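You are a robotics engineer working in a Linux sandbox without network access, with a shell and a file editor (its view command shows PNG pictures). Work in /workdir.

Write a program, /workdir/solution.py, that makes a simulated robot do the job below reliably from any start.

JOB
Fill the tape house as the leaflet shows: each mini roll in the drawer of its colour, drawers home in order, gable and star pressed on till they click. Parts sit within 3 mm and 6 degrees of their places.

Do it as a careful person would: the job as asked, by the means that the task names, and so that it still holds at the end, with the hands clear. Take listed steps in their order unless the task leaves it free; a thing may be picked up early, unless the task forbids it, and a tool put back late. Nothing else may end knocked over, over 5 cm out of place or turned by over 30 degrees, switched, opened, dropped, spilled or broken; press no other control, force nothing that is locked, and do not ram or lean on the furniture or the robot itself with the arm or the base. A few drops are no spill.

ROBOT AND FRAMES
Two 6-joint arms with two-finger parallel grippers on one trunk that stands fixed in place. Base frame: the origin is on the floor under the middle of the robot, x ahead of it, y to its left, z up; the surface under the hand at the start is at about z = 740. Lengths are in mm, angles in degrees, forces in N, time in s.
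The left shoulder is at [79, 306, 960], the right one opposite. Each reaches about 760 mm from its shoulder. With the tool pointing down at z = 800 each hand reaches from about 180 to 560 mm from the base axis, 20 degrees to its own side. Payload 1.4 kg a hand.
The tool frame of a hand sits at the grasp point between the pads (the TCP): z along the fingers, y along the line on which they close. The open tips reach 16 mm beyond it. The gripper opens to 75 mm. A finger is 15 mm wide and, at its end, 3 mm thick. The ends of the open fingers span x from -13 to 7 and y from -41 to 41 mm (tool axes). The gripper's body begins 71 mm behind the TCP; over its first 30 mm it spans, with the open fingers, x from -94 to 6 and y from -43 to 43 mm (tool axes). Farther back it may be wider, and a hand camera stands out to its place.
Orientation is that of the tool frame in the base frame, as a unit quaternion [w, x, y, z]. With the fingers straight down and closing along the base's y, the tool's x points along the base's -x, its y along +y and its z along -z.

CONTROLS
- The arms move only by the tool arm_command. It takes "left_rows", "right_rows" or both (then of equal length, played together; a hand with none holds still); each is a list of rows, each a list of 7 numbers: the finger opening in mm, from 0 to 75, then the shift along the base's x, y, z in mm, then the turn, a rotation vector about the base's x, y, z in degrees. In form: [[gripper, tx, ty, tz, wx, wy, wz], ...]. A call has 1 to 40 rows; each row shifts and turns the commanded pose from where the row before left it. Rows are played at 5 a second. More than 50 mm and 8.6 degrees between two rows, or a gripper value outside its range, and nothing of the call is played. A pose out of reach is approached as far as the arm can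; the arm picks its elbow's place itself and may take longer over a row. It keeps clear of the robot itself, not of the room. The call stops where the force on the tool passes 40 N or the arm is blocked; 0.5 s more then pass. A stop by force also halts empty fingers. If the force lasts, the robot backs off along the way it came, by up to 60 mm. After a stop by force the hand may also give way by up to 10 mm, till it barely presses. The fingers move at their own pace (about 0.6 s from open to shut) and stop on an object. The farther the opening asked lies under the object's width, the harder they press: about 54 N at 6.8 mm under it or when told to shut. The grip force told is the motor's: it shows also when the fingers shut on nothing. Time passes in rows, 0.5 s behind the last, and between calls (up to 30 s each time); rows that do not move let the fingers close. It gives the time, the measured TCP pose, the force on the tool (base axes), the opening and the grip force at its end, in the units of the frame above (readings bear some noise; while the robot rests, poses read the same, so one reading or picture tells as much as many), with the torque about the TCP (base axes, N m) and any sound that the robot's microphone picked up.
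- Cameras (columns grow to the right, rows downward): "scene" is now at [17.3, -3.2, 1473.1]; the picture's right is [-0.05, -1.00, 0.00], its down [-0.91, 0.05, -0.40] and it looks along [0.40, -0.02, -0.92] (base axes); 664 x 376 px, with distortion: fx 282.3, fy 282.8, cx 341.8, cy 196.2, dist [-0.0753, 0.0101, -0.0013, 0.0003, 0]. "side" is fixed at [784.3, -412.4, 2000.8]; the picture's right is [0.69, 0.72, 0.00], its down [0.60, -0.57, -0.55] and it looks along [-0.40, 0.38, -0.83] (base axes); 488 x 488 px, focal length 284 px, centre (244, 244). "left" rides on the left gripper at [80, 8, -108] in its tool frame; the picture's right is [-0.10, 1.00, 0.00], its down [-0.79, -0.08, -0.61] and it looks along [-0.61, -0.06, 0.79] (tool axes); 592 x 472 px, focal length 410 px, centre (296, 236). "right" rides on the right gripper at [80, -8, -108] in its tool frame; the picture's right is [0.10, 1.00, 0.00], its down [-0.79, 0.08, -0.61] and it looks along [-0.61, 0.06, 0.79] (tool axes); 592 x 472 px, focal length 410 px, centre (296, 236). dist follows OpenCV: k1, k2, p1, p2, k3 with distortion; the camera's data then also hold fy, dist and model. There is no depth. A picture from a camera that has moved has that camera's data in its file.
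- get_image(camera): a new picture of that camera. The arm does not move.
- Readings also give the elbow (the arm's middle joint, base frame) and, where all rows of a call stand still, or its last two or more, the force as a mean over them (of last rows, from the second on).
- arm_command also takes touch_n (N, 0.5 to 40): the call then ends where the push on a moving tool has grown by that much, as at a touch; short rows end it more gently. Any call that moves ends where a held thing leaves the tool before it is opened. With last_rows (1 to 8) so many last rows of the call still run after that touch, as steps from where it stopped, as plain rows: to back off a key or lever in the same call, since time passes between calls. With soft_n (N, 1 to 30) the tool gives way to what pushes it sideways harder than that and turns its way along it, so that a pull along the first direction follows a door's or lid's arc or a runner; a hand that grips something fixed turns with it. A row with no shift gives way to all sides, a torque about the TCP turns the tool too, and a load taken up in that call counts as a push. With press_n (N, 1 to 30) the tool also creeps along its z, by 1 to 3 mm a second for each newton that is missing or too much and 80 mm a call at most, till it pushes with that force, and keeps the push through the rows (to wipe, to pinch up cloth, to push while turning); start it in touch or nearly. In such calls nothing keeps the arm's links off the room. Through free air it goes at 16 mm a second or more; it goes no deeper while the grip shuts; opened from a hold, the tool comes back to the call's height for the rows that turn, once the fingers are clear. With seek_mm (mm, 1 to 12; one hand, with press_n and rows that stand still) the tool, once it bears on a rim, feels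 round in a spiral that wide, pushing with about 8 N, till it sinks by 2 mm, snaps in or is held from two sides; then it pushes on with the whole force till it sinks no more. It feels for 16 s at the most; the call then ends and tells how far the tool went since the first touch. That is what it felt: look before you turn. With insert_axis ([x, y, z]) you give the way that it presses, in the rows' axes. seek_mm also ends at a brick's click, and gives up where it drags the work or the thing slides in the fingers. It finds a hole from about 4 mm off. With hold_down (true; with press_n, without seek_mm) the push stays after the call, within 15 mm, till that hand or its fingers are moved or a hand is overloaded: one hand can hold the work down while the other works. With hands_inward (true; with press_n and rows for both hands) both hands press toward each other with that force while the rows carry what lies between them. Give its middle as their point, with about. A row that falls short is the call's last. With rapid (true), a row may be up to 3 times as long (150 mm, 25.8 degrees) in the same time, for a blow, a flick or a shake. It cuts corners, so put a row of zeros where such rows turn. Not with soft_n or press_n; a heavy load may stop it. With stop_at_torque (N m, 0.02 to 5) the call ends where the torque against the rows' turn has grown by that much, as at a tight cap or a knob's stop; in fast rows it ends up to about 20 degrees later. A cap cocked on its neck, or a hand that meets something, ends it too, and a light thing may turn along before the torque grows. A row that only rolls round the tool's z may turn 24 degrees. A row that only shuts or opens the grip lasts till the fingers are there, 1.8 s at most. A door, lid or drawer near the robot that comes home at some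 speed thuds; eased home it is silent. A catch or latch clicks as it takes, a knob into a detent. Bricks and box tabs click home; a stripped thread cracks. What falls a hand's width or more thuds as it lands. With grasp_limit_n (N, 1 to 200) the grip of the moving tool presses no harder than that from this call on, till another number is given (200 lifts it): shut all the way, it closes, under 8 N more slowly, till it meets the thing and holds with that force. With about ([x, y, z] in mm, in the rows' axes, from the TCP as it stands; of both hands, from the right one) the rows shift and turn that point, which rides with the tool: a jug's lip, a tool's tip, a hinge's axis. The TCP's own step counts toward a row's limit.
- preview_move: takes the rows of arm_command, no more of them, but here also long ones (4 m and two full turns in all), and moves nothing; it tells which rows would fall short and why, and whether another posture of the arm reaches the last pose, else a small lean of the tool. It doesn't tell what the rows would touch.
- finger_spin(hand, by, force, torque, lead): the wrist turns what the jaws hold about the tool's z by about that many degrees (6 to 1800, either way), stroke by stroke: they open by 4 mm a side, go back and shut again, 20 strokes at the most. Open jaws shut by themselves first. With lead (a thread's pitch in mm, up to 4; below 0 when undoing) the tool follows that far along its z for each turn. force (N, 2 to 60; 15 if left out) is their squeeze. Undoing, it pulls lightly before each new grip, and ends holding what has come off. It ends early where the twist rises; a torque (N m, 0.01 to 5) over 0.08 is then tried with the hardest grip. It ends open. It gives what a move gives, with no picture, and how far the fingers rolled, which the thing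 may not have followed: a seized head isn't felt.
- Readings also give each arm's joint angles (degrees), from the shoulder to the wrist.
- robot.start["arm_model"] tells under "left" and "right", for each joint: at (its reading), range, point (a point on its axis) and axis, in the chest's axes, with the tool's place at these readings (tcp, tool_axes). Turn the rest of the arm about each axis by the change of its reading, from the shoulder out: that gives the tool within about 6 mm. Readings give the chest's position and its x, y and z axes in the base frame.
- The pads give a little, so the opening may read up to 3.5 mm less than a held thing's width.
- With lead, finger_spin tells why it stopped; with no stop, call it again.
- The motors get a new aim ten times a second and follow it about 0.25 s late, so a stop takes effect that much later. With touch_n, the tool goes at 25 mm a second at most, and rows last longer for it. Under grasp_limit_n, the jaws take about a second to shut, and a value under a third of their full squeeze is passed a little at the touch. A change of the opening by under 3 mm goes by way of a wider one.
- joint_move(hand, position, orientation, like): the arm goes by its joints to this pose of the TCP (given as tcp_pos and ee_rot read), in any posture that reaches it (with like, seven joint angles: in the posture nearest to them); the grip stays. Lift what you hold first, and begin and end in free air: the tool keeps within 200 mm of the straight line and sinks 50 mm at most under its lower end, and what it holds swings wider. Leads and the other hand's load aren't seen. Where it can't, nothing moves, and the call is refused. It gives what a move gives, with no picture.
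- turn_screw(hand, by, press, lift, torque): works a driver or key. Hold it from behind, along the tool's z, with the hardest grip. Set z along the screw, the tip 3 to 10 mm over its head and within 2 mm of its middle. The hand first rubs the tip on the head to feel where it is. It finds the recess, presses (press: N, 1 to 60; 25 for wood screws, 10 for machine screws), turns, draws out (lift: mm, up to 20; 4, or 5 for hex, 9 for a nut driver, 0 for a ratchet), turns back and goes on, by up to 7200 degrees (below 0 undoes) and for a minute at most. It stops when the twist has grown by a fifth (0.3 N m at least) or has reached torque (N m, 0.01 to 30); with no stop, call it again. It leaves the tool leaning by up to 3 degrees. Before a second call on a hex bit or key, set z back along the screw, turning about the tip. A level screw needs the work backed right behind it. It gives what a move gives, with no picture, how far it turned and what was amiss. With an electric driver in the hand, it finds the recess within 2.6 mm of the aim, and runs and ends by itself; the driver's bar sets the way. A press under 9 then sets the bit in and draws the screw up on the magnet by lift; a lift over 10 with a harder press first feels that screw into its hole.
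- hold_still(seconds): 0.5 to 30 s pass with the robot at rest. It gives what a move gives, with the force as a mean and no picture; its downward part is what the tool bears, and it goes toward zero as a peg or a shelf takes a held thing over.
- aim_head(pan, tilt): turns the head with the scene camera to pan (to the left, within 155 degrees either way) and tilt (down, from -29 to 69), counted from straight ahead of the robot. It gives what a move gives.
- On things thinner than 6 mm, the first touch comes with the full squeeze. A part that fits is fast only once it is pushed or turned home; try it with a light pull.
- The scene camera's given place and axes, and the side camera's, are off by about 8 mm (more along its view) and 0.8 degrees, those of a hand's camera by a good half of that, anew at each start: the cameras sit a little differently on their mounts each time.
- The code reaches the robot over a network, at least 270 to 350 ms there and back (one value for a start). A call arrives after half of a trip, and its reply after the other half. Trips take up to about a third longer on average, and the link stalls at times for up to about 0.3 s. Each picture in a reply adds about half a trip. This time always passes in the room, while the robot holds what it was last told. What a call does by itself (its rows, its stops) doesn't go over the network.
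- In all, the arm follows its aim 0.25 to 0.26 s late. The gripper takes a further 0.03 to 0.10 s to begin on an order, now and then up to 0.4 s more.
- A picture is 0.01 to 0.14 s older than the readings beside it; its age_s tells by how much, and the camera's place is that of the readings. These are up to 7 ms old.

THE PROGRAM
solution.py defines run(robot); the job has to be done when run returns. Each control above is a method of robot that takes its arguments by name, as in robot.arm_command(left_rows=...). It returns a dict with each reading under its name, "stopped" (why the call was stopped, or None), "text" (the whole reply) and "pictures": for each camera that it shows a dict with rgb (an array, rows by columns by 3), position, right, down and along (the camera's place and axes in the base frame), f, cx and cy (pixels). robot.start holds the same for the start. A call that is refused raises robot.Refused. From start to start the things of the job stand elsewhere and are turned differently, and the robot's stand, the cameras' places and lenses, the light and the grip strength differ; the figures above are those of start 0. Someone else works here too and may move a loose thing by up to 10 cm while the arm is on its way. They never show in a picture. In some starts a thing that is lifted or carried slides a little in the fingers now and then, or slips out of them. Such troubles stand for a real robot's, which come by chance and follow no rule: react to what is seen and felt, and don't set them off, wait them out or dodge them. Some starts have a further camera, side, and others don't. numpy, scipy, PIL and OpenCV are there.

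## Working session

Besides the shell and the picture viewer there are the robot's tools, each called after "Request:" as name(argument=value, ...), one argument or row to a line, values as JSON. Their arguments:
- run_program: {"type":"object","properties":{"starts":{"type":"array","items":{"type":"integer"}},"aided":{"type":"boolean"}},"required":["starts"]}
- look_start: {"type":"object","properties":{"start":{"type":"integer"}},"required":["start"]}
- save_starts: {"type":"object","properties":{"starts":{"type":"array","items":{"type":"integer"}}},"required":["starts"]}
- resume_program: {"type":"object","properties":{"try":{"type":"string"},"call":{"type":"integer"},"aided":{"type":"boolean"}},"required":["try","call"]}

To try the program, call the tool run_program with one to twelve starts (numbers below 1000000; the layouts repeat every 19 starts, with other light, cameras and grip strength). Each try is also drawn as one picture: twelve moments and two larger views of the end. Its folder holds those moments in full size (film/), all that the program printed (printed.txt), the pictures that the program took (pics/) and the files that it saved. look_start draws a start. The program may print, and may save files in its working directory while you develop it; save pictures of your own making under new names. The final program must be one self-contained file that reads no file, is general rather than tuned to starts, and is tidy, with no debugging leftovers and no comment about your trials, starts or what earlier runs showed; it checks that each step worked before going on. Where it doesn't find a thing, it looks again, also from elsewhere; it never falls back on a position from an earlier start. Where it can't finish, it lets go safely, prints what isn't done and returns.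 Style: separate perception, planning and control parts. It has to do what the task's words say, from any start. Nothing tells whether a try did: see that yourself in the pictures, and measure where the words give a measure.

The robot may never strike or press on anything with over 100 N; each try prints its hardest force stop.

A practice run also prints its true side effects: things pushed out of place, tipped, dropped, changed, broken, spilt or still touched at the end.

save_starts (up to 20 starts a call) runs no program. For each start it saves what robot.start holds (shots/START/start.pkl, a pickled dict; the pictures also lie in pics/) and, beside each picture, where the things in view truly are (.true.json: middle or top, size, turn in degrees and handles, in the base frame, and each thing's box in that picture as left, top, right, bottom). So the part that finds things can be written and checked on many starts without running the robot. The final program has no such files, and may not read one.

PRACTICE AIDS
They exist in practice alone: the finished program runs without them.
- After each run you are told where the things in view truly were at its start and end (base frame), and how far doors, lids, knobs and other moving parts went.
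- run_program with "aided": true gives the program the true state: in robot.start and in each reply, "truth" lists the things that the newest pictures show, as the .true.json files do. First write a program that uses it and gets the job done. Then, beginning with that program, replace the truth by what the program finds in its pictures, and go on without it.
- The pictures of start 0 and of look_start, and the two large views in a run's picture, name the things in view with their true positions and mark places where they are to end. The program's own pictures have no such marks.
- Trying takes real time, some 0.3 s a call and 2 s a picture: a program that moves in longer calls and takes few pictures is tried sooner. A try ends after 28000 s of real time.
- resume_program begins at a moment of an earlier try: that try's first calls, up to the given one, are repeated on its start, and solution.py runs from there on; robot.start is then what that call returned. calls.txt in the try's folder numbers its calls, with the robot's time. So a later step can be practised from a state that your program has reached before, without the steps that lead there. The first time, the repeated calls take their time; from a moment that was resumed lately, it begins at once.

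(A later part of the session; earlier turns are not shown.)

```bash
cd /workdir/dev; cat src/70_control.py src/80_survey.py; cat t2.py; cat e20.py
```

```text
# =============================================================================
# Control: moving a soft arm with friction in its joints
# =============================================================================

class Trouble(Exception):
    """A step did not go as planned."""


class NoWay(Trouble):
    """No clear way was found; nothing has moved."""


def required(plan, what):
    if plan is None:
        raise Trouble(f"there is no way to {what}")
    return plan


class Arm(ArmModel):
    """Moves one arm. Each joint is aimed ahead of its path by what its friction holds it back."""

    DRAG = np.array([0.26, 0.21, 0.42, 0.41, 0.34, 0.39]) + ArmModel.BACKLASH
    DRAG_BY_LOAD = np.array([0.0, 0.07, 0.0, 0.0, 0.0, 0.0])
    SAG = np.array([0.0, 0.0, 0.14, 0.06, 0.0, 0.0])
    SCATTER = np.array([0.09, 0.2, 0.3, 0.24, 0.14, 0.13])
    STIFFNESS = np.radians([80.0, 80.0, 80.0, 15.0, 10.0, 10.0])  # N m for each degree

    def __init__(self, robot, name, world):
        super().__init__(name, np.round(robot.start["chest position"]), world.estimate)
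        self.robot, self.world = robot, world
        self.clicked = False
        self.take(robot.start)
        self.aim = self.joints
        self.tool_from_camera = inverse(camera_of(robot.start["pictures"][name])) @ self.chain.tool(self.joints)
        self.aim_error = Estimate()
        self.aim_error.add(np.zeros(6), floating(0.7, 0.1))
        self.grip = MAX_OPENING
        self.load = self.grasp = None
        self.mishaps = []  # Tool poses at which something has failed.
        world.arms.append(self)

    def take(self, reply):
        joints = np.delete(reply[f"{self.name}_joint angles"], 2)
        self.read(self.chain.sharpen(joints, reply[f"{self.name}_tcp_pos"]), reply[f"{self.name}_gripper_width"])
        self.clicked |= "snap" in reply.get("heard", "")

    def play(self, aims, grip=None, **options):
        """Plays joint aims, one to a row, with one opening or one for each, and returns the reply."""
        grips = np.broadcast_to(self.grip if grip is None else grip, len(aims)).tolist()
        self.grip = grips[-1]
        targets = self.chain.tool(np.vstack([self.aim, aims]))
        rows = []
        for before, after, opening in zip(targets, targets[1:], grips):
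            step = np.r_[after[:3, 3] - before[:3, 3], turn_vector(after[:3, :3] @ before[:3, :3].T)]
            parts = math.ceil(max(np.linalg.norm(step[:3]) / 49.5, np.linalg.norm(step[3:]) / 8.5, 1))
            rows += [[float(opening), *(step / parts).tolist()]] * parts
        for first in range(0, len(rows), 40):
            try:
                reply = self.robot.arm_command(**{f"{self.name}_rows": rows[first:first + 40]}, **options)
            except self.robot.Refused as refusal:
                raise Trouble(f"a move of the {self.name} arm was refused: {refusal}") from refusal
            for arm in self.world.arms:
                arm.take(reply)
            if reply["stopped"] or "out of reach" in reply["text"]:
                self.aim = self.joints
                self.aim_error.loosen(np.arange(6), floating(5.0, 0.8))
                self.mishaps.append(self.frames(aims[-1])[-1])
                raise Trouble(f"the {self.name} arm stopped: {reply['stopped'] or 'out of reach'}")
        self.aim = aims[-1]
        return reply

    def paced(self, tools, speed):
        """The joint angles along a path of tool poses, one for each row, eased in and out."""
        joints = self.solve(tools)
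        if slack(joints + (0, 0, 6, 0, 0, 0)).min() < -6.0:
            raise NoWay("a pose is out of reach")
        joints = unstretched(joints)
        ways = np.linalg.norm(np.diff(tools[:, :3, 3], axis=0), axis=1)
        turns = np.linalg.norm(turn_vector(tools[1:, :3, :3] @ tools[:-1, :3, :3].swapaxes(1, 2)), axis=1)
        swings = np.abs(np.diff(joints, axis=0)).max(axis=1)
        slowing = (speed / (35.0 + 7.0 * (joints[1:, 2] - 21.0))).clip(1)  # A stretched arm sways.
        progress = np.r_[0.0, np.cumsum(slowing * np.maximum(ways, 5.5 * np.maximum(turns, swings)) + 1e-6)]
        ease = 2 + (speed > 100)
        rows = np.arange(math.ceil(5 * progress[-1] / speed) + ease - 1)
        steps = np.minimum(np.minimum(rows + 1, len(rows) - rows), ease)
        marks = np.cumsum(np.r_[steps, np.zeros(3 * (joints[-1, 2] < 40))]) / steps.sum() * progress[-1]
        return np.stack([np.interp(marks, progress, column) for column in joints.T], axis=1)

    @property
    def angles(self):
        """The joints' readings without their backlash."""
        return self.joints - self.BACKLASH * self.heading

    def led(self, path):
        """The aims that draw the joints along a path. A joint with no way to go keeps its aim."""
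        aims, last = [self.aim], self.angles
        for joints, load in zip(path, self.chain.loads(path)):
            moving = np.abs(joints - last) > 0.03
            lead = (self.DRAG + self.DRAG_BY_LOAD * np.abs(load)) * np.sign(joints - last) - self.SAG
            aims.append(np.where(moving, joints + lead, aims[-1]))
            last = np.where(moving, joints, last)
        return np.array(aims[1:])

    def nudge(self, goal, spot, lever):
        """A small correction by as few joints as will do, as each one that moves comes to rest a little off.

        What counts is the place of a spot in the tool's frame, and the turn at a lever's length.
        """
        centred = step_map(pose(-carry(self.pose, spot)))
        weights = np.repeat([1.0, np.radians(lever)], 3)
        rates = weights[:, None] * (centred @ self.chain.twists(self.frames(self.joints)))
        miss = weights * (centred @ step_map(self.pose) @ to_step(inverse(self.pose) @ goal))
        options = []
        for chosen in itertools.product((0, 1), repeat=6):
            step = np.linalg.lstsq(rates * chosen, miss, rcond=0.02)[0]
            scatter = (rates * chosen * self.SCATTER) ** 2
            options.append((((rates @ step - miss) ** 2).sum() + scatter.sum() + 0.02 * step @ step, step))
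        step = min(options[1:], key=lambda option: option[0])[1]
        self.move(unstretched(self.angles + np.outer((0.5, 1.0, 1.0), step)))

    def follow(self, tools, speed=200.0, grip=None, **options):
        return self.move(self.paced(tools, speed), grip, **options)

    def move(self, path, grip=None, touching=False, **options):
        before = self.aim
        reply = self.play(self.led(path), grip, **options)
        if touching:
            self.aim_error.loosen(np.arange(6), floating(1.5, 0.5))
        else:
            self.check_aim(path[-1], self.aim != before)
        return reply

    def check_aim(self, goal, moved):
        """Rows are relative, so the robot's aim is known only from where free moves come to rest."""
        frames = self.chain.frames(self.aim)
        rates = np.linalg.solve(self.chain.twists(frames), step_map(pose(frames[-1][:3, 3])))
        rates[:, 3:] = rates[:, 3:] @ frames[-1][:3, :3]
        self.aim_error.absorb(rates[moved], (self.angles - goal)[moved], np.diag((1.5 * self.SCATTER[moved]) ** 2))
        self.aim = self.aim + rates @ self.aim_error.mean
        self.aim_error.loosen(np.arange(6), floating(0.12, 0.04))
        self.aim_error.mean[:] = 0.0

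    def levers(self, spot):
        """The torque (N m) on each joint for a newton along each axis at a spot."""
        return np.degrees(step_map(pose(-spot)) @ self.chain.twists(self.frames(self.joints)))[:3] / 1000

    def press(self, tool, spot, force):
        """Bears down on a spot with the tool at a pose, and lets up. Each joint is aimed past it by what it gives."""
        levers = -self.levers(spot)[2]
        lead = force * levers / self.STIFFNESS + self.DRAG * np.tanh(levers / 0.03)
        self.aim_error.loosen(np.arange(6), floating(1.5, 0.5))
        return self.play(self.solve(tool) + np.outer((0.1, 0.25, 0.45, 0.65, 0.85, 1, 1, 1, 0.6, 0.2, 0.05), lead))

    def wipe(self, tool, spot, force):
        """Slides to a pose, bearing down lightly on a spot."""
        levers, way = self.levers(spot), self.solve(tool) - self.angles
        heading = (levers @ way)[:2] / np.linalg.norm((levers @ way)[:2])
        down, along = -force * levers[2] / self.STIFFNESS, 0.5 * force * heading @ levers[:2] / self.STIFFNESS
        self.aim_error.loosen(np.arange(6), floating(0.5, 0.2))
        return self.play(self.angles - self.SAG + down + np.outer(np.arange(8) / 7, way)
                         + np.outer((0, 0.5, 1, 1, 1, 1, 1, 1), along + self.DRAG * np.tanh(way / 0.08)))

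    def straight(self, *goals, speed=80.0, **options):
        corners = [self.pose, *goals]
        return self.follow(np.concatenate([between(a, b, 6) for a, b in zip(corners, goals)]), speed, **options)

    @property
    def other(self):
        return next(arm for arm in self.world.arms if arm is not self)

    def travel(self, goal, grip=None, speed=200.0, alone=True):
        """Moves clear of all things. Where there is little room, the fingers open only at the goal."""
        if alone:
            self.other.park()
        space, widest = Space(self.world, self, with_other_hand=True), max(grip or 0.0, self.opening)
        for opening, room in ((widest, 12.0), (self.opening, 12.0), (self.opening, 4.0)):
            tools = route(space, self.pose, goal, opening, room)
            if tools is not None:
                self.follow(tools, speed, grip if opening == widest else None)
                return None if opening == widest else self.set_grip(grip)
        self.mishaps.append(goal)
        raise NoWay(f"the {self.name} arm finds no clear way")

    def set_grip(self, grip, **options):
        try:
            self.play([self.aim], grip, **options)
        except Trouble:  # The aim was out of reach, and has been reset.
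            self.play([self.aim], grip, **options)

    def picture(self):
        """Takes a picture with the hand's camera, once the arm has come to rest."""
        for _ in range(5):
            before = self.pose
            reply = self.robot.get_image(camera=self.name)
            data = reply["pictures"][self.name]
            self.clicked |= "snap" in reply.get("heard", "")
            self.read(self.chain.solve(camera_of(data) @ self.tool_from_camera), self.opening)
            if np.linalg.norm((self.pose - before)[:3, 3]) < 3.5:
                break
            self.take(self.robot.hold_still(seconds=1.5))
        return Picture(data)

    def look(self, *wanted):
        return self.world.observe(self, self.picture(), wanted)

    def park(self):
        rest = upright(*self.chain.shoulder[:2], 1010.0, 12.0 * self.chain.side) @ shift(190.0) @ FINGERS_DOWN
        if np.abs(self.solve(rest) - self.joints).max() > 8:
            try:
                self.travel(rest, alone=False)
            except Trouble:
                self.shy_away()
                self.travel(rest, alone=False)

    def shy_away(self):
        """Backs away from the other arm, by the first short way that is clear and that the robot allows."""
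        for x, y, z in ((-25, 25, 0), (-35, 0, 0), (0, 35, 0), (-20, 20, -20), (0, 0, 30)):
            tools = between(self.pose, shift(x, y * self.chain.side, z) @ self.pose, 4)[1:]
            if Space(self.world, self).room(tools, self.opening).min() > 5.0:
                with contextlib.suppress(Trouble):
                    return self.play(self.solve(tools))
# =============================================================================
# The job: finding the kit
# =============================================================================

LARGE = ((LEAFLET, LEAFLET), (FULL_HOLDER, HOLDER), (FULL_BLOCK, BLOCK), (HOUSE, HOUSE))


def missing_shapes(world):
    """The shapes of which not all things have been found for certain."""
    small = [shape for shape in SMALL
             if sum(thing.seen > 1 for colour, thing in world.coloured(shape).items() if colour) < len(COLOURS)]
    return small + [shape for shape, part in LARGE
                    if not any(thing.seen > (shape is not LEAFLET) for thing in world.of(part))]


def first_looks(world, arm):
    """Calibrates an arm's camera, and looks for the table's rim and the leaflet from well above all things."""
    world.calibrate(arm, arm.picture())
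    arm.set_grip(0.0)
    picture = arm.picture()
    world.calibrate(arm, picture)
    world.observe(arm, picture, missing_shapes(world))
    side = arm.chain.side
    above = upright(*arm.chain.shoulder[:2], 990.0, -12.0 * side) @ shift(290.0)
    for yaw in (30.0, 50.0):
        if side not in world.rims:
            arm.travel(above @ pointing(side * yaw, 5.0), alone=False)
            arm.look(*missing_shapes(world))
    arm.travel(shift(60.0, -70.0 * side) @ above @ pointing(-8.0 * side, 28.0), alone=False)
    arm.look(*missing_shapes(world))


def spots_near(place, radius):
    return np.linalg.norm(TABLE_SPOTS[:, :2] - place[:2, 3], axis=1) < radius


def look_around(world, weights, wanted):
    """Takes the picture that shows most of the weighted table spots."""
    weights = weights * (world.inside_rims(TABLE_SPOTS) > 15)
    arm, tool, shown = best_view(world, weights, highest_only=not world.of(LEAFLET))
    world.unseen *= 1 - 0.4 * shown
    with contextlib.suppress(NoWay):
        arm.travel(tool, alone=gap(arm.other.pose, tool) < 330)
        arm.look(*wanted)


def survey(world):
    """Looks over the table until the whole kit is known, and names its parts."""
    for arm in world.arms:
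        first_looks(world, arm)
    for count in range(48):
        if not missing_shapes(world):
            break
        unsure = sum(spots_near(thing.pose, 40) for thing in world.things if thing.seen < 2)
        weights = world.unseen / world.unseen.max()
        look_around(world, weights * (1 + 4 * unsure) + 40 * unsure * (count % 3 == 2), missing_shapes(world))
    else:
        raise Trouble("not all parts of the kit can be found")
    kit = {(shape, colour): thing for shape in SMALL for colour, thing in world.coloured(shape).items() if colour}
    for shape in (HOUSE, HOLDER, BLOCK, LEAFLET):
        kit[shape] = max(world.of(shape), key=lambda thing: thing.seen)
    kit.update({part.shape: part for stand in (HOLDER, BLOCK) for part in world.borne_by(kit[stand])})
    for key, thing in kit.items():
        thing.name = thing.colour or NOUNS[key]
    for thing in list(world.things):
        if not thing.name and not thing.bearer:
            world.remove(thing)
    return kit


def find(world, thing):
    """Looks for a thing that has gone missing, from where it was last seen outward."""
    world.unseen[:] = 1.0
    for count in range(14):
        if not thing.missed:
            return
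        near = sum(spots_near(thing.pose, radius) for radius in (45, 110, 110 + 25 * count ** 1.5))
        look_around(world, world.unseen * near ** 2, [world.sought_as(thing)])
    if thing.missed:
        raise Trouble(f"the {thing} cannot be found")
# load a dumped state into the mock:  from t2 import load; G,g,W,kit=load('/tmp/s65.pkl')
import mock,pickle,types,numpy as np
def load(f,L=8):
    G=mock.build(L,'e20.py',True);g=types.SimpleNamespace(**G)
    job=g.Job(types.SimpleNamespace(Refused=KeyError));W=job.world
    T,F,rims,J=pickle.load(open(f,'rb'));W.rims=rims
    for a,fl,j in zip(W.arms,F,J): W.estimate.mean[a.slot]=fl;a.read(j,0);a.aim=a.joints
    SH={v:k for k,v in g.NOUNS.items()};ts=[];kit={}
    for n,nm,P,b,h in T:
        t=W.create(SH[n]);t.name=nm;t.seen=3;t.put_on_table(P,g.sliding(1,1));t.first_pose=h;ts.append(t)
        kit[(t.shape,nm) if t.shape in g.SMALL else t.shape]=t
    for t,(n,nm,P,b,h) in zip(ts,T):
        if b is not None: t.put(ts[b],g.inverse(T[b][2])@P,g.floating(.1,.1))
    job.kit=kit
    return G,g,W,job
if __name__=='__main__':
    import top,cv2,sys
    G,g,W,job=load(sys.argv[1]);cv2.imwrite('/workdir/v/a.png',top.top(G,W,title=''))
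    for t in W.things:
        if not t.bearer: print(t,t.pose[:2,3].round(),round(g.yaw_of(t.pose)))
def main(robot):
    trace(*TRACED)
    Job(robot).run()
TRIES=4
```

```bash
cd /workdir/dev; cat src/50_world.py src/60_routes.py
```

```text
# =============================================================================
# Perception: the things on the table, followed from picture to picture
# =============================================================================

LEAST_SUPPORT = {ROLL: 0.52, DRAWER: 0.46, HOUSE: 0.48, FULL_HOLDER: 0.5, FULL_BLOCK: 0.4, LEAFLET: 0.75,
                 HOLDER: 0.4, BLOCK: 0.4, GABLE: 0.4, STAR: 0.4}
LOST = 5  # A thing that has been missed so often is looked for.
TABLE_SPOTS = box(np.arange(240, 830, 25), np.arange(-725, 726, 25), [TABLE + 12])


class View:
    """A picture, the arm that took it, and the things that have been recognised in it."""

    def __init__(self, world, arm, picture):
        self.world, self.arm, self.picture = world, arm, picture
        self.found = []

    def hands(self):
        back = inverse(self.arm.camera)
        return [part for arm in self.world.arms for part in hand_parts(back @ arm.pose, arm.opening)]

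    def screens(self, but=()):
        back = inverse(self.arm.camera)
        return self.hands() + [(thing.shape, back @ thing.pose) for thing in self.world.things
                               if thing not in but and not thing.missed]

    def guess(self, thing):
        return inverse(self.arm.camera) @ thing.pose

    def rates(self, thing):
        """A thing's step in its own frame, as the camera sees it, for a unit of each unknown."""
        return step_map(inverse(thing.pose)) @ (thing.rates() - self.arm.rates() - self.arm.mount_rates())

    def doubt(self, thing):
        return self.world.estimate.doubt(self.rates(thing))

    def measurement(self, thing, sighting):
        rates, miss, noise = sighting.measurement(self.guess(thing))
        return rates @ self.rates(thing), miss, noise

    def coverage(self, thing):
        """About how many pixels of a thing's edges lie in the picture."""
        points = carry(self.guess(thing), thing.shape.points[::3])
        inside = self.picture.sees(points, ()) & (points[:, 2] < SIGHT + 100)
        return thing.shape.solids.radius * (inside * self.picture.focal / points[:, 2]).mean()

    def white(self):
        """The tint of the table, which is nearly grey."""
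        points = carry(inverse(self.arm.camera), TABLE_SPOTS)
        points = points[self.picture.sees(points, self.screens())]
        colours = self.picture.at(self.picture.rgb, self.picture.pixels(points)) if len(points) else np.zeros((0, 3))
        colours = colours[colours.max(axis=1) < 250]
        return np.median(-np.diff(np.log(colours + 8.0)), axis=0) if len(colours) > 10 else np.zeros(2)

    def tint(self, sighting):
        colour = sighting.colour()
        return None if colour is None else -np.diff(colour) - self.white

    def vividness(self, sighting):
        """How much support a small part may lack, as its colour is too full to be that of wood or of the table."""
        tint = self.tint(sighting) if sighting.shape in SMALL else None
        return 0.0 if tint is None else np.clip(np.linalg.norm(tint) - 0.45, 0.0, 0.14)


class World:
    """Keeps the list of things, and brings it up to date with each picture."""

    def __init__(self):
        self.estimate = Estimate()
        self.arms, self.things, self.spare_slots = [], [], []
        self.unseen = np.ones(len(TABLE_SPOTS))
        self.rims = {}

    def create(self, shape):
        slot = self.spare_slots.pop() if self.spare_slots else self.estimate.add(np.zeros(6), np.zeros(6))
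        self.things.append(Thing(shape, self.estimate, slot))
        return self.things[-1]

    def remove(self, thing):
        for borne in self.borne_by(thing):
            self.remove(borne)
        self.things.remove(thing)
        self.spare_slots.append(thing.slot)

    def borne_by(self, bearer):
        return [thing for thing in self.things if thing.bearer is bearer]

    def family(self, thing):
        """A thing and all that it bears."""
        return [thing, *(member for borne in self.borne_by(thing) for member in self.family(borne))]

    def shows(self, thing):
        """Whether the last picture showed a thing, or else the part that stands in it."""
        return any(member.sighting for member in (self.family(thing) if thing.shape in (HOLDER, BLOCK) else [thing]))

    def sought_as(self, thing):
        """The shape by which a thing is found anew."""
        full = [shape for shape, (stand, _, _) in STANDS.items() if stand is thing.shape]
        return full[0] if full and self.borne_by(thing) else thing.shape

    def of(self, shape):
        return [thing for thing in self.things if thing.shape is shape]

    def observe(self, arm, picture, wanted=()):
        """Follows the known things in a picture, and searches it for missed things and for the wanted shapes."""
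        view = View(self, arm, picture)
        arm.forget_wander()
        for thing in self.things:
            thing.sighting = None
        sizes = {thing: view.coverage(thing) * (0.3 if thing.shape in SMALL and thing.root.shape is HOUSE else 1)
                 for thing in self.things}
        for thing in sorted(self.things, key=sizes.get, reverse=True):
            if sizes[thing] > 3:
                self.follow(view, thing)
        missed = [self.sought_as(thing) for thing in self.things if thing.missed and not thing.bearer]
        for shape in FINDERS:
            if shape in (*wanted, *missed):
                self.discover(view, shape)
        if wanted and not any(thing.name for thing in self.things):
            self.note_rim(view)
        if wanted:
            points = carry(inverse(arm.camera), TABLE_SPOTS)
            self.unseen *= 1 - 0.8 * plainness(points) * covered(picture, points, view.screens())
        for thing in list(self.things):
            doubtful = thing.missed >= min(3, thing.seen) or self.inside_rims(thing.pose[:3, 3]) < 0
            if thing in self.things and doubtful and not (thing.name or thing.bearer):
                self.remove(thing)
        return view

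    def note_rim(self, view):
        side = view.arm.chain.side
        rim = find_rim(view.picture, view.arm.camera, view.picture.silhouettes(view.hands(), 12), side)
        if rim[0] > max(4.0, 0.7 * self.rims.get(side, [0])[0]):
            self.rims[side] = rim

    def inside_rims(self, points):
        """How far points are from the table's sides, beyond which there may be walls."""
        ways = [side * (offset + slant * points[..., 0] - points[..., 1])
                for side, (_, offset, slant) in self.rims.items()]
        return np.min(ways + [np.full(points.shape[:-1], 1000.0)], axis=0)

    def calibrate(self, arm, picture):
        """Learns how the camera sits on its mount, from where the empty fingers show."""
        shape = joined(*((FINGERS[side], shift(y=side * arm.opening / 2)) for side in FINGERS))
        rates = -step_map(inverse(arm.pose)) @ arm.mount_rates()
        guess = inverse(arm.mount)
        sighting = Sighting(picture, shape, guess, self.estimate.doubt(rates), ())
        if sighting.support > 0.4:
            own, miss, noise = sighting.measurement(guess)
            self.estimate.absorb(own @ rates, miss, noise)
        return sighting.support > 0.4

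    def follow(self, view, thing):
        shape = self.sought_as(thing)
        guess, doubt = view.guess(thing), view.doubt(thing)
        screens = view.screens(but=self.family(thing) if shape in STANDS else [thing])
        if np.trace(doubt[:2, :2]) > 14.0 ** 2:
            return
        sighting = Sighting(view.picture, shape, guess, doubt, screens)
        if sighting.share < 0.18 and len(sighting.shown) < (30 if thing.bearer else 70):
            return
        least, held = LEAST_SUPPORT[shape], thing.root in self.arms
        plain = (sighting.share > 0.45 or len(sighting.shown) > 150) and sighting.distance < 0.85 * SIGHT
        if (plain or held) and sighting.support < least + 0.15:
            leeway = thing.apparent(thing.play) + (0, 0, 2.5 * (thing.root is thing), 0, 0, 0)
            second = Sighting(view.picture, shape, guess, doubt + np.diag(leeway ** 2), screens)
            if second.support > least and (second.support > sighting.support + 0.1
                                           or second.balance > sighting.balance + 0.25):
                sighting = second
                thing.loosen(thing.play)
        lopsided = sighting.balance < 0.4 * least and (thing.shape in SMALL or sighting.support < least + 0.05)
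        stowed = shape is DRAWER and thing.root.shape is HOUSE
        if sighting.support < least - max(0.12 * (plain or held), 0.18 * stowed, view.vividness(sighting)) or lopsided:
            thing.missed += plain
            return
        if thing.shape is HOUSE and not thing.name:
            twin = Sighting(view.picture, HOUSE, FINDERS[HOUSE].twins(sighting.pose)[1], doubt, screens)
            thing.side_votes[::2] += [one.support * one.evidence for one in (sighting, twin)]
            if thing.side_votes[2] > 1.1 * thing.side_votes[0]:
                return self.remove(thing)
        if self.estimate.surprise(*view.measurement(thing, sighting)) > 30:
            if not plain and not held:
                return
            self.estimate.loosen(view.arm.slot[ArmModel.WANDER], 2 * ArmModel.WANDER_SPREAD)
            thing.loosen(thing.play / 4 + floating(0.3, 0.3) * bool(thing.bearer))
        self.accept(view, thing, sighting)

    def accept(self, view, thing, sighting):
        self.estimate.absorb(*view.measurement(thing, sighting))
        thing.sighting, thing.seen, thing.missed = sighting, thing.seen + 1, 0
        view.found.append(thing)
        if thing.bearer or thing.shape not in SMALL:
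            return
        tint = view.tint(sighting)
        if tint is not None and sighting.share > 0.4:
            thing.tints.append(tint)
        if thing.shape is DRAWER:
            thing.side_votes += sighting.knob_votes()
            thing.spin(90 * thing.side_votes.argmax())

    def discover(self, view, shape):
        finder, picture = FINDERS[shape], view.picture
        hidden = picture.silhouettes(view.hands(), 12)
        hidden |= picture.silhouettes([(thing.shape, view.guess(thing)) for thing in view.found], 2)
        back = inverse(view.arm.camera)
        for candidate in back @ np.reshape(finder.candidates(picture, view.arm.camera, hidden), (-1, 4, 4)):
            place = self.on_table(view.arm.camera, candidate, finder)
            there = view.found + self.of(LEAFLET) * (shape is HOUSE)
            if self.inside_rims(place[:3, 3]) < 0 or any(overlapping(shape, place, other) for other in there):
                continue
            thing = self.create(shape)
            sighting = self.first_sighting(view, thing, place, finder)
            if sighting is None:
                self.remove(thing)
                continue
            self.accept(view, thing, sighting)
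            if shape in STANDS:
                thing.shape, part, seat = STANDS[shape]
                view.found.append(self.create(part))
                view.found[-1].put(thing, seat, floating(0.3, 0.3), floating(0.5, 1.0))
            self.identify(view, thing)
            if shape not in SMALL:
                break

    @staticmethod
    def on_table(camera, seen, finder):
        """The pose on the table that shows its outline where a pose in the camera's frame does."""
        place = camera @ seen @ finder.middle
        ray = carry(place, (0, 0, finder.level)) - camera[:3, 3]
        spot = camera[:3, 3] + ray * (TABLE + finder.level - camera[2, 3]) / ray[2]
        return upright(*spot[:2], TABLE, yaw_of(place)) @ inverse(finder.middle)

    def first_sighting(self, view, thing, place, finder):
        """Fits a newly created thing near a candidate's place; None unless it plainly is there."""
        shape, tries = thing.shape, []
        screens = view.hands() + [(other.shape, view.guess(other)) for other in self.things if other is not thing
                                  and not other.missed and (other in view.found or other.shape is not shape)]
        loose = sliding(150.0, 0.0 if shape is ROLL else 0.5 * finder.yaws[1])
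        known = next((other for other in self.things if other.name and self.sought_as(other) is shape), None)
        heading = yaw_of(known.pose) if known else 0.0
        twins = sorted(finder.twins(place), key=lambda twin: abs(wrap(yaw_of(twin) - heading)))
        either_way = shape is HOUSE and (not known or known.missed > LOST + 2 and not self.borne_by(known))
        for twin in twins[:1 + either_way]:
            thing.put(None, twin, loose)
            doubt, guess = view.doubt(thing), view.guess(thing)
            middle = finder.middle @ shift(z=finder.level)
            ray = (guess @ middle)[:3, 3] @ guess[:3, :3]
            across = np.linalg.svd(ray[None])[2][1:] @ step_map(inverse(middle))[:3]
            noise = ((2.0 if shape is FULL_HOLDER else 0.8) * finder.cell) ** 2 * np.eye(2)
            doubt -= doubt @ across.T @ np.linalg.solve(across @ doubt @ across.T + noise, across @ doubt)
            tries.append((Sighting(view.picture, shape, guess, doubt, screens), twin))
        sighting, twin = max(tries, key=lambda one: one[0].support * one[0].evidence)
        least = LEAST_SUPPORT[shape] + 0.7 * max(0.0, 0.55 - sighting.share) - view.vividness(sighting)
        least -= 0.07 * bool(shape is HOUSE and self.of(LEAFLET))  # Only the leaflet's pictures resemble the house.
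        if sighting.support < least or sighting.balance < 0.7 * least or sighting.share < 0.3:
            return None
        thing.put(None, self.on_table(view.arm.camera, sighting.pose, finder), loose * (1, 1, 1, 1, 1, 3))
        return sighting if self.estimate.surprise(*view.measurement(thing, sighting)) < 25 else None

    def identify(self, view, new):
        """If a discovered thing is one that is already listed, that one takes its place."""
        others = sorted((thing for thing in self.of(new.shape) if thing is not new),
                        key=lambda thing: gap(thing.pose, new.pose))
        old = next((thing for thing in others if thing.colour == new.colour
                    or gap(thing.pose, new.pose) < 22 and not thing.bearer), None)
        if old is None and (new.colour or new.shape not in SMALL) and not any(thing.name for thing in others):
            return
        if old and old not in view.found and old.root not in self.arms:
            same = self.merge(old, new)
            moved = gap(old.pose, new.pose) < 130 and (old.missed or not old.bearer)
            if same or moved or old.missed >= LOST or not old.name:
                old.slot, new.slot = new.slot, old.slot
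                old.bearer, old.seat, old.play, old.side_votes = None, new.seat, new.play, new.side_votes
                old.sighting, old.seen, old.missed = new.sighting, old.seen * same + 1, 0
                old.tints = old.tints * same + new.tints
                view.found.append(old)
        self.remove(new)
        view.found[:] = [thing for thing in view.found if thing in self.things]

    def merge(self, old, new):
        """Takes two things as standing at the same place, if that is believable."""
        rates = (step_map(pose(-new.pose[:3, 3])) @ (new.rates() - old.rates()))[:2]
        measurement = rates, (old.pose - new.pose)[:2, 3], 1.5 ** 2 * np.eye(2)
        if old.bearer or self.estimate.surprise(*measurement) > 16:
            return False
        self.estimate.absorb(*measurement)
        new.side_votes += np.roll(old.side_votes, -round((yaw_of(new.pose) - yaw_of(old.pose)) / 90))
        if new.shape is DRAWER:
            new.spin(90 * new.side_votes.argmax())
        return True

    def coloured(self, shape):
        """The surest thing of a shape for each colour that has been found."""
        return {thing.colour: thing for thing in sorted(self.of(shape), key=lambda thing: thing.seen)}


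def plainness(points):
    """How well small things can be made out at points in a camera's frame, from 0 to 1."""
    return (2.0 - points[..., 2] / (0.5 * SIGHT)).clip(0, 1)


def covered(picture, points, screens):
    """Which spots on the table a picture shows, with some room around them."""
    pixels = picture.pixels(points)
    margin = 30 * picture.focal / points[:, 2:].clip(20)
    inside = ((pixels > margin) & (pixels < picture.size - margin)).all(axis=1)
    return inside & picture.sees(points, screens)


def overlapping(shape, place, thing):
    """Whether a shape could not stand at a place, as a thing is there."""
    return thing.shape.bulk.distance(carry(inverse(thing.pose) @ place, shape.skin)).min() < -5.0
# =============================================================================
# Planning: room around the arm, and routes through it
# =============================================================================

def balls(points, radius):
    return np.c_[points, np.full(len(points), radius)]


FINGER_BALLS = np.vstack([balls(finger.skin, 0.0) for finger in FINGERS.values()])
BODY_BALLS = np.vstack([balls(box(np.linspace(-82, -6, 5), np.linspace(-44, 44, 6), (-78, -92)), 13.0),
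                        balls(box((-87, -74), np.linspace(-34, 34, 5), [-51]), 9.0),
                        balls(box([-44], [0], (-115, -140, -165)), 42.0), balls(box((0, 25, 50), [0], [-122]), 15.0),
                        balls(box([81], (-8, 8), [-112]), 17.5)])
FINGER_SIDES = np.repeat(list(FINGERS), [len(finger.skin) for finger in FINGERS.values()])
# The forearm and the wrist, with the distance that the robot keeps between its arms.
LINKS = [Shape([prism(circle(radius, 8, (x, 0)), 2, (-50, length))], 50.0)
         for radius, x, length in ((70, FOREARM[0] / 2, 260), (60, 0, 95))]
FAR = 40.0
SCREENS = {HOUSE: 8.0, GABLE: 8.0, LEAFLET: 14.0}  # Tall things, and the room that a line of sight needs from them.
# The robot's body, as the height and the front of a low part and a high part.
TRUNK = ((865.0, 187.0), (1000.0, 95.0))


def placed(things):
    """Things as obstacles: shapes with poses."""
    return [(thing.shape, thing.pose) for thing in things]


def arm_parts(arm, tool, opening):
    """An arm from its elbow on as obstacles, with its tool at a pose."""
    frames = arm.frames(arm.solve(tool))
    return [*hand_parts(tool, opening), (WRIST, tool), *zip(LINKS, frames[2:4])]


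def skin_of(things, frame):
    """Points all over some things, in a frame."""
    return np.vstack([np.zeros((0, 3)), *(carry(inverse(frame) @ thing.pose, thing.shape.skin) for thing in things)])


def room_among(obstacles, points, radii=0.0):
    """For each row of points, the least distance of their balls from any obstacle."""
    radii = np.broadcast_to(radii, points.shape[1])
    room = np.full(len(points), FAR)
    low, high = points.min(axis=1) - radii.max(), points.max(axis=1) + radii.max()
    for shape, place in obstacles:
        corners = carry(place, box(*shape.bulk.bounds.T))
        bottom, top = corners.min(axis=0) - 0.7 * FAR, corners.max(axis=0) + 0.7 * FAR
        rows = np.flatnonzero(((low < top) & (high > bottom)).all(axis=1))
        near = points[rows]
        row, column = np.nonzero(((near + radii[:, None] > bottom) & (near - radii[:, None] < top)).all(axis=2))
        if len(row):
            gaps = shape.bulk.distance(carry(inverse(place), near[row, column])) - radii[column]
            np.minimum.at(room, rows[row], gaps)
    return room


class Space:
    """The room that an arm, and what it holds, has among the things.

    A wall may stand at the table's rim, unless the arm already is beyond it.
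    """

    def __init__(self, world, arm, ignore=(), with_other_hand=False):
        self.world, self.arm = world, arm
        load = skin_of([thing for thing in world.things if thing.root is arm and thing not in ignore], arm.pose)
        self.carried = np.vstack([FINGER_BALLS, BODY_BALLS, balls(load, 0.0)])
        self.obstacles = placed(thing for thing in world.things if thing.root is not arm and thing not in ignore)
        self.obstacles += [part for other in world.arms if with_other_hand and other is not arm
                           for part in arm_parts(other, other.pose, other.opening)]
        points, radii = self.balls(arm.pose[None], arm.joints[None], np.array([arm.opening]))
        self.beyond_rim = max(RIM_WIDTH, (radii - world.inside_rims(points)).max() + 3.0)

    def balls(self, tools, joints, openings):
        """The centres of the balls that fill the load, the hand and the forearm, and their radii."""
        frames = self.arm.frames(joints)
        hand = carry(tools, self.carried[:, :3])
        hand[:, :len(FINGER_SIDES)] += FINGER_SIDES[:, None] * (tools[:, :3, 1] * openings[:, None] / 2)[:, None]
        links = [carry(frames[2], box([FOREARM[0] / 2], [0], (0, 65, 130, 195))),
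                 carry(frames[3], [(0, 0, 0), (0, 0, 50)])]
        return np.concatenate([hand, *links], axis=1), np.r_[self.carried[:, 3], np.full(6, 45.0)]

    def room(self, tools, openings, least_slack=1.5):
        """The room at each tool pose: below zero in a collision or out of reach."""
        joints = self.arm.solve(tools)
        room = np.full(len(tools), -50.0)
        able = slack(joints) > least_slack
        if able.any():
            points, radii = self.balls(tools[able], joints[able], np.broadcast_to(openings, len(tools))[able])
            inside = self.world.inside_rims(points) + self.beyond_rim - radii
            as_read = carry(self.arm.chain.tool(joints[able]), BODY_BALLS[:, :3])
            ahead = [np.maximum(as_read[..., 2] - top, as_read[..., 0] - front) for top, front in TRUNK]
            room[able] = np.min([room_among(self.obstacles, points, radii), inside.min(axis=1),
                                 (np.min(ahead, axis=0) - BODY_BALLS[:, 3]).min(axis=1) + 5.0,
                                 (points[..., 2] - radii).min(axis=1) - TABLE], axis=0)
        return room

    def blind(self, tools, heights=0.0):
        """Whether something tall hides the fingers' place at each tool pose from the camera, raised by some height."""
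        tips = carry(tools, [(0, 0, 10)])
        eyes = carry(shift(z=heights) @ tools, [self.arm.mount[:3, 3]])
        sight = eyes + (tips - eyes) * np.linspace(0, 0.73, 9)[:, None]
        hidden = [(room_among([part], sight) < SCREENS[part[0]]) & (room_among([part], tips) > 2)
                  for part in self.obstacles if part[0] in SCREENS]
        return np.any([np.zeros(len(tools)), *hidden], axis=0)


def to_polar(arm, tool):
    """A tool pose as bearing, radius and height from the shoulder's axis, twist, and two angles of swing."""
    x, y, _ = tool[:3, 3] - arm.chain.shoulder
    bearing = math.degrees(math.atan2(y, x))
    hand = turn("z", -bearing) @ tool @ FINGERS_DOWN
    twist = yaw_of(hand)
    return np.r_[bearing, math.hypot(x, y), tool[2, 3], twist, turn_vector((turn("z", -twist) @ hand)[:3, :3])[:2]]


def from_polar(arm, polar):
    bearing, radius, height, twist = polar.T[:4]
    swing = identities([len(polar)])
    swing[:, :3, :3] = Rotation.from_rotvec(np.c_[polar[:, 4:], np.zeros(len(polar))], degrees=True).as_matrix()
    return upright(*arm.chain.shoulder[:2], height, bearing) @ upright(radius, 0, 0, twist) @ swing @ FINGERS_DOWN


POLAR_SCALE = np.array([7.5, 1.0, 1.0, 3.0, 4.0, 4.0])


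def route(space, start, goal, opening, wanted_room=12.0):
    """Tool poses that lead from start to goal clear of all things, low where possible; None if there is no way."""
    arm = space.arm
    ends = np.array([to_polar(arm, start), to_polar(arm, goal)])
    lifts, pulls = grid((0, 30, 65, 100, 150, 210), (0, 70, 160))
    detours = np.c_[np.zeros(len(lifts)), -pulls, lifts, np.zeros((len(lifts), 3))][1:]
    nodes = np.vstack([ends, *(end + detours for end in ends)])
    nodes = np.vstack([nodes, *(np.c_[nodes[2:, :3], np.tile(end[3:], (len(nodes) - 2, 1))] for end in ends)])
    nodes = nodes[np.sort(np.unique(np.c_[nodes, np.arange(len(nodes)) == 1].round(), axis=0, return_index=True)[1])]
    least_slack = min(1.5, slack(arm.solve(start)) - 1.0)
    rooms = space.room(from_polar(arm, nodes), opening, least_slack)
    if rooms[1] <= -50:
        return None
    ends_room = rooms[:2].clip(None, wanted_room)
    nodes = nodes[(rooms > wanted_room) | (np.arange(len(nodes)) < 2)]
    lengths = np.linalg.norm((nodes[:, None] - nodes) * POLAR_SCALE, axis=2)
    costs, legs = lengths + 30.0, {}
    while True:
        way = shortest_way(costs)
        if way is None:
            return None
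        for a, b in zip(way, way[1:]):
            if (a, b) not in legs:
                leg = np.linspace(nodes[a], nodes[b], int(lengths[a, b] / 14) + 2)
                from_ends = np.linalg.norm((leg[:, None] - ends) * POLAR_SCALE, axis=2)
                needed = np.where(from_ends < 45, ends_room - 1.0, (ends_room - 1.0).clip(0) + 0.15 * (from_ends - 45))
                legs[a, b] = from_polar(arm, leg)
                if (space.room(legs[a, b], opening, least_slack) < needed.min(axis=1).clip(None, wanted_room))[1:].any():
                    costs[a, b] = np.inf
                    break
        else:
            return np.concatenate([legs[a, b] for a, b in zip(way, way[1:])])


def shortest_way(costs):
    """The cheapest chain of nodes from node 0 to node 1."""
    total, before = np.full(len(costs), np.inf), np.zeros(len(costs), int)
    total[0] = 0.0
    for _ in range(4):
        through = total[:, None] + costs
        better = through.min(axis=0) < total
        total[better], before[better] = through.min(axis=0)[better], through.argmin(axis=0)[better]
    way = [1]
    while np.isfinite(total[1]) and way[0] != 0:
        way.insert(0, before[way[0]])
    return way if way[0] == 0 else None


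def best_view(world, weights, highest_only=False):
    """The arm and tool pose from which the most of the weighted table spots show, and how well each one does."""
    options = []
    wanted = np.flatnonzero(weights > 0.03 * weights.max())
    stations = ((280, 1000), (430, 960), (380, 900), (520, 940), (550, 890))[:2 if highest_only else None]
    bearings, yaws, tilts = grid(np.arange(-42, 43, 14), (-60, -30, 0, 30, 60), (0, 15, 30))
    for arm in world.arms:
        tools = np.concatenate([upright(*arm.chain.shoulder[:2], height, bearings) @ shift(radius)
                                @ pointing(yaws, tilts) for radius, height in stations])
        if arm.chain.side not in world.rims:
            tools = tools[arm.chain.side * (tools[:, 1, 3] - arm.chain.shoulder[1]) < -30]
        tools = tools[Space(world, arm).room(tools, arm.opening) > 25]
        points = carry(inverse(tools @ arm.mount), TABLE_SPOTS[wanted])
        across, down = (points[..., k] / points[..., 2].clip(1) for k in (0, 1))
        inside = (np.abs(across) < 0.62) & (down > -0.48) & (down < np.where(np.abs(across) > 0.3, 0.4, -0.05))
        scores = inside * plainness(points)
        for k in np.argsort(-(scores @ weights[wanted]))[:40]:
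            shown = np.zeros(len(weights))
            shown[wanted] = scores[k]
            for thing in world.things:
                if thing.shape not in SMALL and shown.any():
                    back = inverse(thing.pose)
                    eye = (back @ tools[k] @ arm.mount)[:3, 3]
                    shown[shown > 0] *= ~thing.shape.bulk.hides(carry(back, TABLE_SPOTS[shown > 0]), eye)
            way = np.abs(arm.solve(tools[k]) - arm.joints).max()
            options.append((shown @ weights / (1 + way / 200), arm, tools[k], shown))
    return max(options, key=lambda option: option[0])[1:]
```

```bash
cd /workdir/dev; cat > u1.py <<'E'
from t2 import load
import numpy as np,top,cv2
G,g,W,job=load('/tmp/s83.pkl')
for t in W.things:
    if not t.bearer: print(t,t.pose[:2,3].round(),round(g.yaw_of(t.pose)),'home',t.home[:2,3].round(),round(g.yaw_of(t.home)))
st=job.kit[g.HOLDER]
print(g.out_of_place(st.pose,st.home))
cv2.imwrite('/workdir/v/a.png',top.top(G,W,title=''))
E
python3 u1.py; grep -n -i "rest\|!!" ../runs/026_start83/notes.txt | tail -40 | cut -c1-220; cat ../runs/026_start83/printed.txt | tail -5 | cut -c1-300
```

```text
house [450.  14.] 0 home [440.  20.] 0
gable's rest [591. 110.] 1 home [661. 108.] 1
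star's block [ 518. -335.] -4 home [ 518. -335.] -4
leaflet [ 726. -161.] 2 home [ 726. -161.] 2
2.510092979024152
588:[552 986] slide gable's rest Move(left c40 w16 tilt54 tw27@6 -> [591. 143.] yaw16 [])
589:[555 995]    see gable's rest 0.61/0.47 m0
591:[557 997]    see gable's rest 0.60/0.64 m0
593:[559 1000]    see gable's rest 0.55/0.70 m0
594:[559 1000] clasp left gable's rest Grasp(w16 tilt54)
597:[566 1012]    see gable's rest 0.61/0.46 m0
621:[595 1053] put_back gable's rest
622:[595 1053] slide gable's rest Move(left c46 w60 tilt45 tw0@7 -> [591. 108.] yaw1 [])
623:[598 1062]    see gable's rest 0.85/0.60 m0
625:[600 1064]    see gable's rest 0.88/0.60 m0
627:[602 1066]    see gable's rest 0.85/0.58 m0
629:[604 1068]    see gable's rest 0.84/0.55 m0
630:[604 1068] clasp left gable's rest Grasp(w60 tilt45)
633:[609 1080]    see gable's rest 0.87/0.58 m0
634:[609 1080] !! there is no way to put the gable's rest back
635:[609 1080] put_back gable's rest
636:[609 1080] !! there is no way to put the gable's rest back
637:[609 1080] put_back gable's rest
638:[609 1080] !! there is no way to put the gable's rest back
639:[609 1080] put_back gable's rest
640:[609 1080] !! there is no way to put the gable's rest back
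641:[609 1080] put_back gable's rest
642:[609 1080] !! there is no way to put the gable's rest back
Stopped, as there is no way to put the gable's rest back. Not done: putting the gable's rest back; the star; putting the star's block back; the last check; taking the hands away.
calls 610 t 1087.2 cpu 93
```

View /workdir/v/a.png

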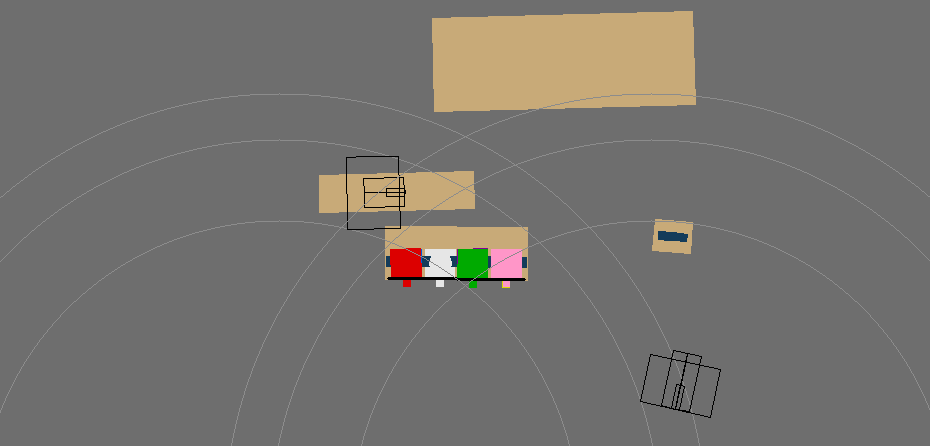

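```bash
cd /workdir/dev; cat > u1.py <<'E'
from t2 import load
import numpy as np,top,cv2,time
G,g,W,job=load('/tmp/s83.pkl')
st=job.kit[g.HOLDER];home=st.home
x,y,yaw=g.grid(np.arange(-40,1,8),(-20,0,20),np.arange(-20,21,5))
goals=g.shift(x,y)@home@g.turn('z',yaw)
t=time.time()
m=g.plan_slide(W,st,[(gr,goals) for gr in g.GRASPS[g.HOLDER]],lambda p:100*g.out_of_place(p,home),10)
print(m and (m.cost,m.arm.name,m.goal[:2,3].round(),g.yaw_of(m.goal),g.out_of_place(m.goal,home),m.grasp.seat[:3,3]),time.time()-t)
for arm in W.arms:
  for gr in g.GRASPS[g.HOLDER]:
    c=g.landing_costs(g.Space(W,arm,[st]),goals@gr.seat,[gr]*len(goals))
    ok=np.isfinite(c)
    if ok.any():
        o=g.out_of_place(goals,home);k=np.where(ok,o,9).argmin();print(arm.name,gr.seat[:3,3].round(),gr.cost,x[k],y[k],yaw[k],o[k].round(2),c[k].round())
print([ (g.yaw_of(gr.seat),) for gr in g.GRASPS[g.HOLDER]][:2])
for gr,gl in g.pushes(st):
    for arm in W.arms:
        c=g.takeable(W,arm,st.pose,[gr])
        if c: print('push',arm.name,gr.seat[:3,3].round(),round(c[0][0]))
E
python3 u1.py; grep -h "slide gable's rest\|put_back gable" ../runs/02[36]_start*/notes.txt | grep -v "^.*!!" | cut -c1-150 | head -90
```

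```text
(np.float64(130.07793044697013), 'left', array([637., 108.]), np.float64(15.898472169457188), np.float64(0.9375), array([  0. , 107.1,  21.1])) 0.13558459281921387
left [ -0. 100.  21.] 12.5 -32 20 20 1.35 40.0
left [  0. 104.  22.] 22.916666666666664 -32 0 15 1.14 43.0
left [ 0.  7. 21.] 33.75 -32 0 15 1.14 37.0
left [  0. 107.  21.] 46.25 -24 0 10 0.86 61.0
right [  -0. -107.   21.] 46.25 -32 0 -20 1.25 17.0
[(np.float64(0.0),), (np.float64(0.0),)]
push left [-42. 101.  21.] 82
push left [-42. 102.  21.] 91
push left [-43. 104.  20.] 102
push left [-43. 105.  19.] 112
push left [-42. 100.  21.] 64
push left [-43. 100.  21.] 73
push left [-44. 100.  20.] 84
push left [-45. 100.  19.] 94
[782 1407] slide gable's rest Move(left c35 w16 tilt47 tw27@-12 -> [582. 198.] yaw-1 [])
[817 1474] put_back gable's rest
[817 1474] slide gable's rest Move(left c17 w0 tilt30 tw0@0 -> [655. 195.] yaw-0 [])
[674 1208] slide gable's rest Move(left c26 w16 tilt35 tw27@5 -> [594. 298.] yaw18 [])
[732 1301] put_back gable's rest
[732 1301] slide gable's rest Move(left c24 w60 tilt25 tw0@4 -> [595. 296.] yaw4 [])
[742 1322] slide gable's rest Move(left c12 w0 tilt30 tw0@0 -> [624. 300.] yaw4 [])
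[691 1216] slide gable's rest Move(left c187 w16 tilt54 tw-36@-46 -> [584. 330.] yaw-24 [])
[706 1246] slide gable's rest Move(left c14 w16 tilt20 tw0@-43 -> [515. 298.] yaw-9 [])
[752 1324] put_back gable's rest
[752 1324] slide gable's rest Move(left c65 w60 tilt45 tw0@-7 -> [624. 455.] yaw-24 [])
[762 1348] slide gable's rest Move(left c34 w0 tilt52 tw0@0 -> [722. 413.] yaw-24 [])
[90 173] slide gable's rest Move(left c79 w16 tilt47 tw36@6 -> [567. 357.] yaw86 [])
[836 1553] put_back gable's rest
[836 1553] slide gable's rest Move(left c34 w60 tilt0 tw0@100 -> [567. 267.] yaw-4 [])
[848 1581] slide gable's rest Move(left c13 w0 tilt30 tw0@0 -> [637. 265.] yaw-2 [])
[63 110] slide gable's rest Move(left c60 w16 tilt35 tw-27@13 -> [464. 410.] yaw-12 [])
[729 1251] slide gable's rest Move(left c11 w16 tilt20 tw0@-3 -> [473. 408.] yaw18 [])
[770 1322] put_back gable's rest
[770 1322] slide gable's rest Move(left c27 w60 tilt0 tw0@0 -> [584. 375.] yaw3 [])
[782 1347] slide gable's rest Move(left c18 w0 tilt30 tw0@0 -> [612. 380.] yaw5 [])
[732 1360] slide gable's rest Move(left c39 w16 tilt54 tw27@-12 -> [587. 246.] yaw15 [])
[786 1447] put_back gable's rest
[786 1447] slide gable's rest Move(left c32 w60 tilt25 tw0@4 -> [587. 246.] yaw-0 [])
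[796 1465] slide gable's rest Move(left c13 w0 tilt30 tw0@0 -> [658. 249.] yaw-0 [])
[74 134] slide gable's rest Move(left c57 w16 tilt35 tw-27@-5 -> [481. 326.] yaw-26 [])
[779 1421] slide gable's rest Move(left c9 w16 tilt20 tw0@-3 -> [487. 287.] yaw-11 [])
[822 1494] put_back gable's rest
[822 1494] slide gable's rest Move(left c22 w0 tilt30 tw0@0 -> [613. 265.] yaw-12 [])
[829 1515] slide gable's rest Move(left c44 w0 tilt30 tw0@100 -> [636. 277.] yaw-9 [])
[810 1493] slide gable's rest Move(left c22 w16 tilt35 tw-18@-5 -> [551. 368.] yaw3 [])
[820 1514] slide gable's rest Move(left c24 w16 tilt35 tw-18@13 -> [551. 368.] yaw3 [])
[841 1558] slide gable's rest Move(left c13 w16 tilt20 tw0@-3 -> [518. 338.] yaw2 [])
[890 1639] put_back gable's rest
[890 1639] slide gable's rest Move(left c15 w60 tilt0 tw0@0 -> [561. 418.] yaw3 [])
[902 1660] slide gable's rest Move(left c14 w0 tilt30 tw0@0 -> [591. 415.] yaw2 [])
[113 208] slide gable's rest Move(left c78 w16 tilt47 tw-36@-6 -> [684. 426.] yaw-74 [])
[803 1441] slide gable's rest Move(left c27 w16 tilt35 tw0@-45 -> [547. 375.] yaw2 [])
[844 1520] put_back gable's rest
[844 1520] slide gable's rest Move(left c29 w60 tilt0 tw0@0 -> [574. 316.] yaw1 [])
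[854 1539] slide gable's rest Move(left c9 w0 tilt30 tw0@0 -> [642. 317.] yaw1 [])
[674 1209] slide gable's rest Move(left c38 w16 tilt54 tw27@6 -> [582. 199.] yaw15 [])
[715 1276] put_back gable's rest
[715 1276] slide gable's rest Move(left c40 w60 tilt25 tw0@4 -> [589. 197.] yaw0 [])
[725 1295] slide gable's rest Move(left c12 w0 tilt30 tw0@0 -> [659. 199.] yaw1 [])
[691 1201] slide gable's rest Move(left c32 w16 tilt35 tw36@5 -> [596. 250.] yaw13 [])
[737 1274] put_back gable's rest
[737 1274] slide gable's rest Move(left c32 w0 tilt30 tw0@100 -> [616. 247.] yaw-1 [])
[631 1149] slide gable's rest Move(left c45 w16 tilt47 tw36@-12 -> [581. 284.] yaw14 [])
[696 1246] put_back gable's rest
[696 1246] slide gable's rest Move(left c38 w0 tilt30 tw0@100 -> [604. 283.] yaw-1 [])
[705 1266] slide gable's rest Move(left c15 w0 tilt30 tw0@0 -> [652. 286.] yaw2 [])
[689 1162] slide gable's rest Move(left c40 w16 tilt47 tw36@6 -> [586. 258.] yaw16 [])
[746 1250] put_back gable's rest
[746 1250] slide gable's rest Move(left c38 w0 tilt30 tw0@100 -> [610. 255.] yaw1 [])
[757 1270] slide gable's rest Move(left c18 w0 tilt30 tw0@0 -> [650. 258.] yaw5 [])
[552 986] slide gable's rest Move(left c40 w16 tilt54 tw27@6 -> [591. 143.] yaw16 [])
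[595 1053] put_back gable's rest
[595 1053] slide gable's rest Move(left c46 w60 tilt45 tw0@7 -> [591. 108.] yaw1 [])
[609 1080] put_back gable's rest
[609 1080] put_back gable's rest
[609 1080] put_back gable's rest
[609 1080] put_back gable's rest
[631 1137] slide gable's rest Move(left c40 w16 tilt47 tw36@6 -> [593. 214.] yaw15 [])
[671 1208] put_back gable's rest
[671 1208] slide gable's rest Move(left c42 w0 tilt30 tw0@100 -> [610. 212.] yaw1 [])
[682 1229] slide gable's rest Move(left c21 w0 tilt30 tw0@0 -> [660. 217.] yaw4 [])
[666 1155] slide gable's rest Move(left c35 w16 tilt47 tw27@-12 -> [580. 222.] yaw5 [])
[697 1211] put_back gable's rest
[697 1211] slide gable's rest Move(left c38 w60 tilt25 tw0@4 -> [590. 272.] yaw5 [])
[709 1231] slide gable's rest Move(left c22 w0 tilt30 tw0@0 -> [657. 281.] yaw7 [])
[662 1163] slide gable's rest Move(left c23 w16 tilt35 tw-18@-5 -> [559. 362.] yaw2 [])
[87 157] slide gable's rest Move(left c75 w16 tilt47 tw-36@-6 -> [677. 377.] yaw-76 [])
[682 1254] slide gable's rest Move(left c26 w16 tilt35 tw0@-23 -> [544. 326.] yaw0 [])
[730 1340] put_back gable's rest
[730 1340] slide gable's rest Move(left c30 w60 tilt0 tw0@0 -> [577. 287.] yaw-1 [])
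[742 1362] slide gable's rest Move(left c18 w0 tilt30 tw0@0 -> [642. 292.] yaw1 [])
[609 1068] slide gable's rest Move(left c36 w16 tilt54 tw18@46 -> [600. 268.] yaw27 [])
[651 1136] put_back gable's rest
[651 1136] slide gable's rest Move(left c35 w60 tilt25 tw0@104 -> [640. 233.] yaw27 [])
[663 1156] slide gable's rest Move(left c24 w0 tilt38 tw0@2 -> [707. 272.] yaw26 [])
```

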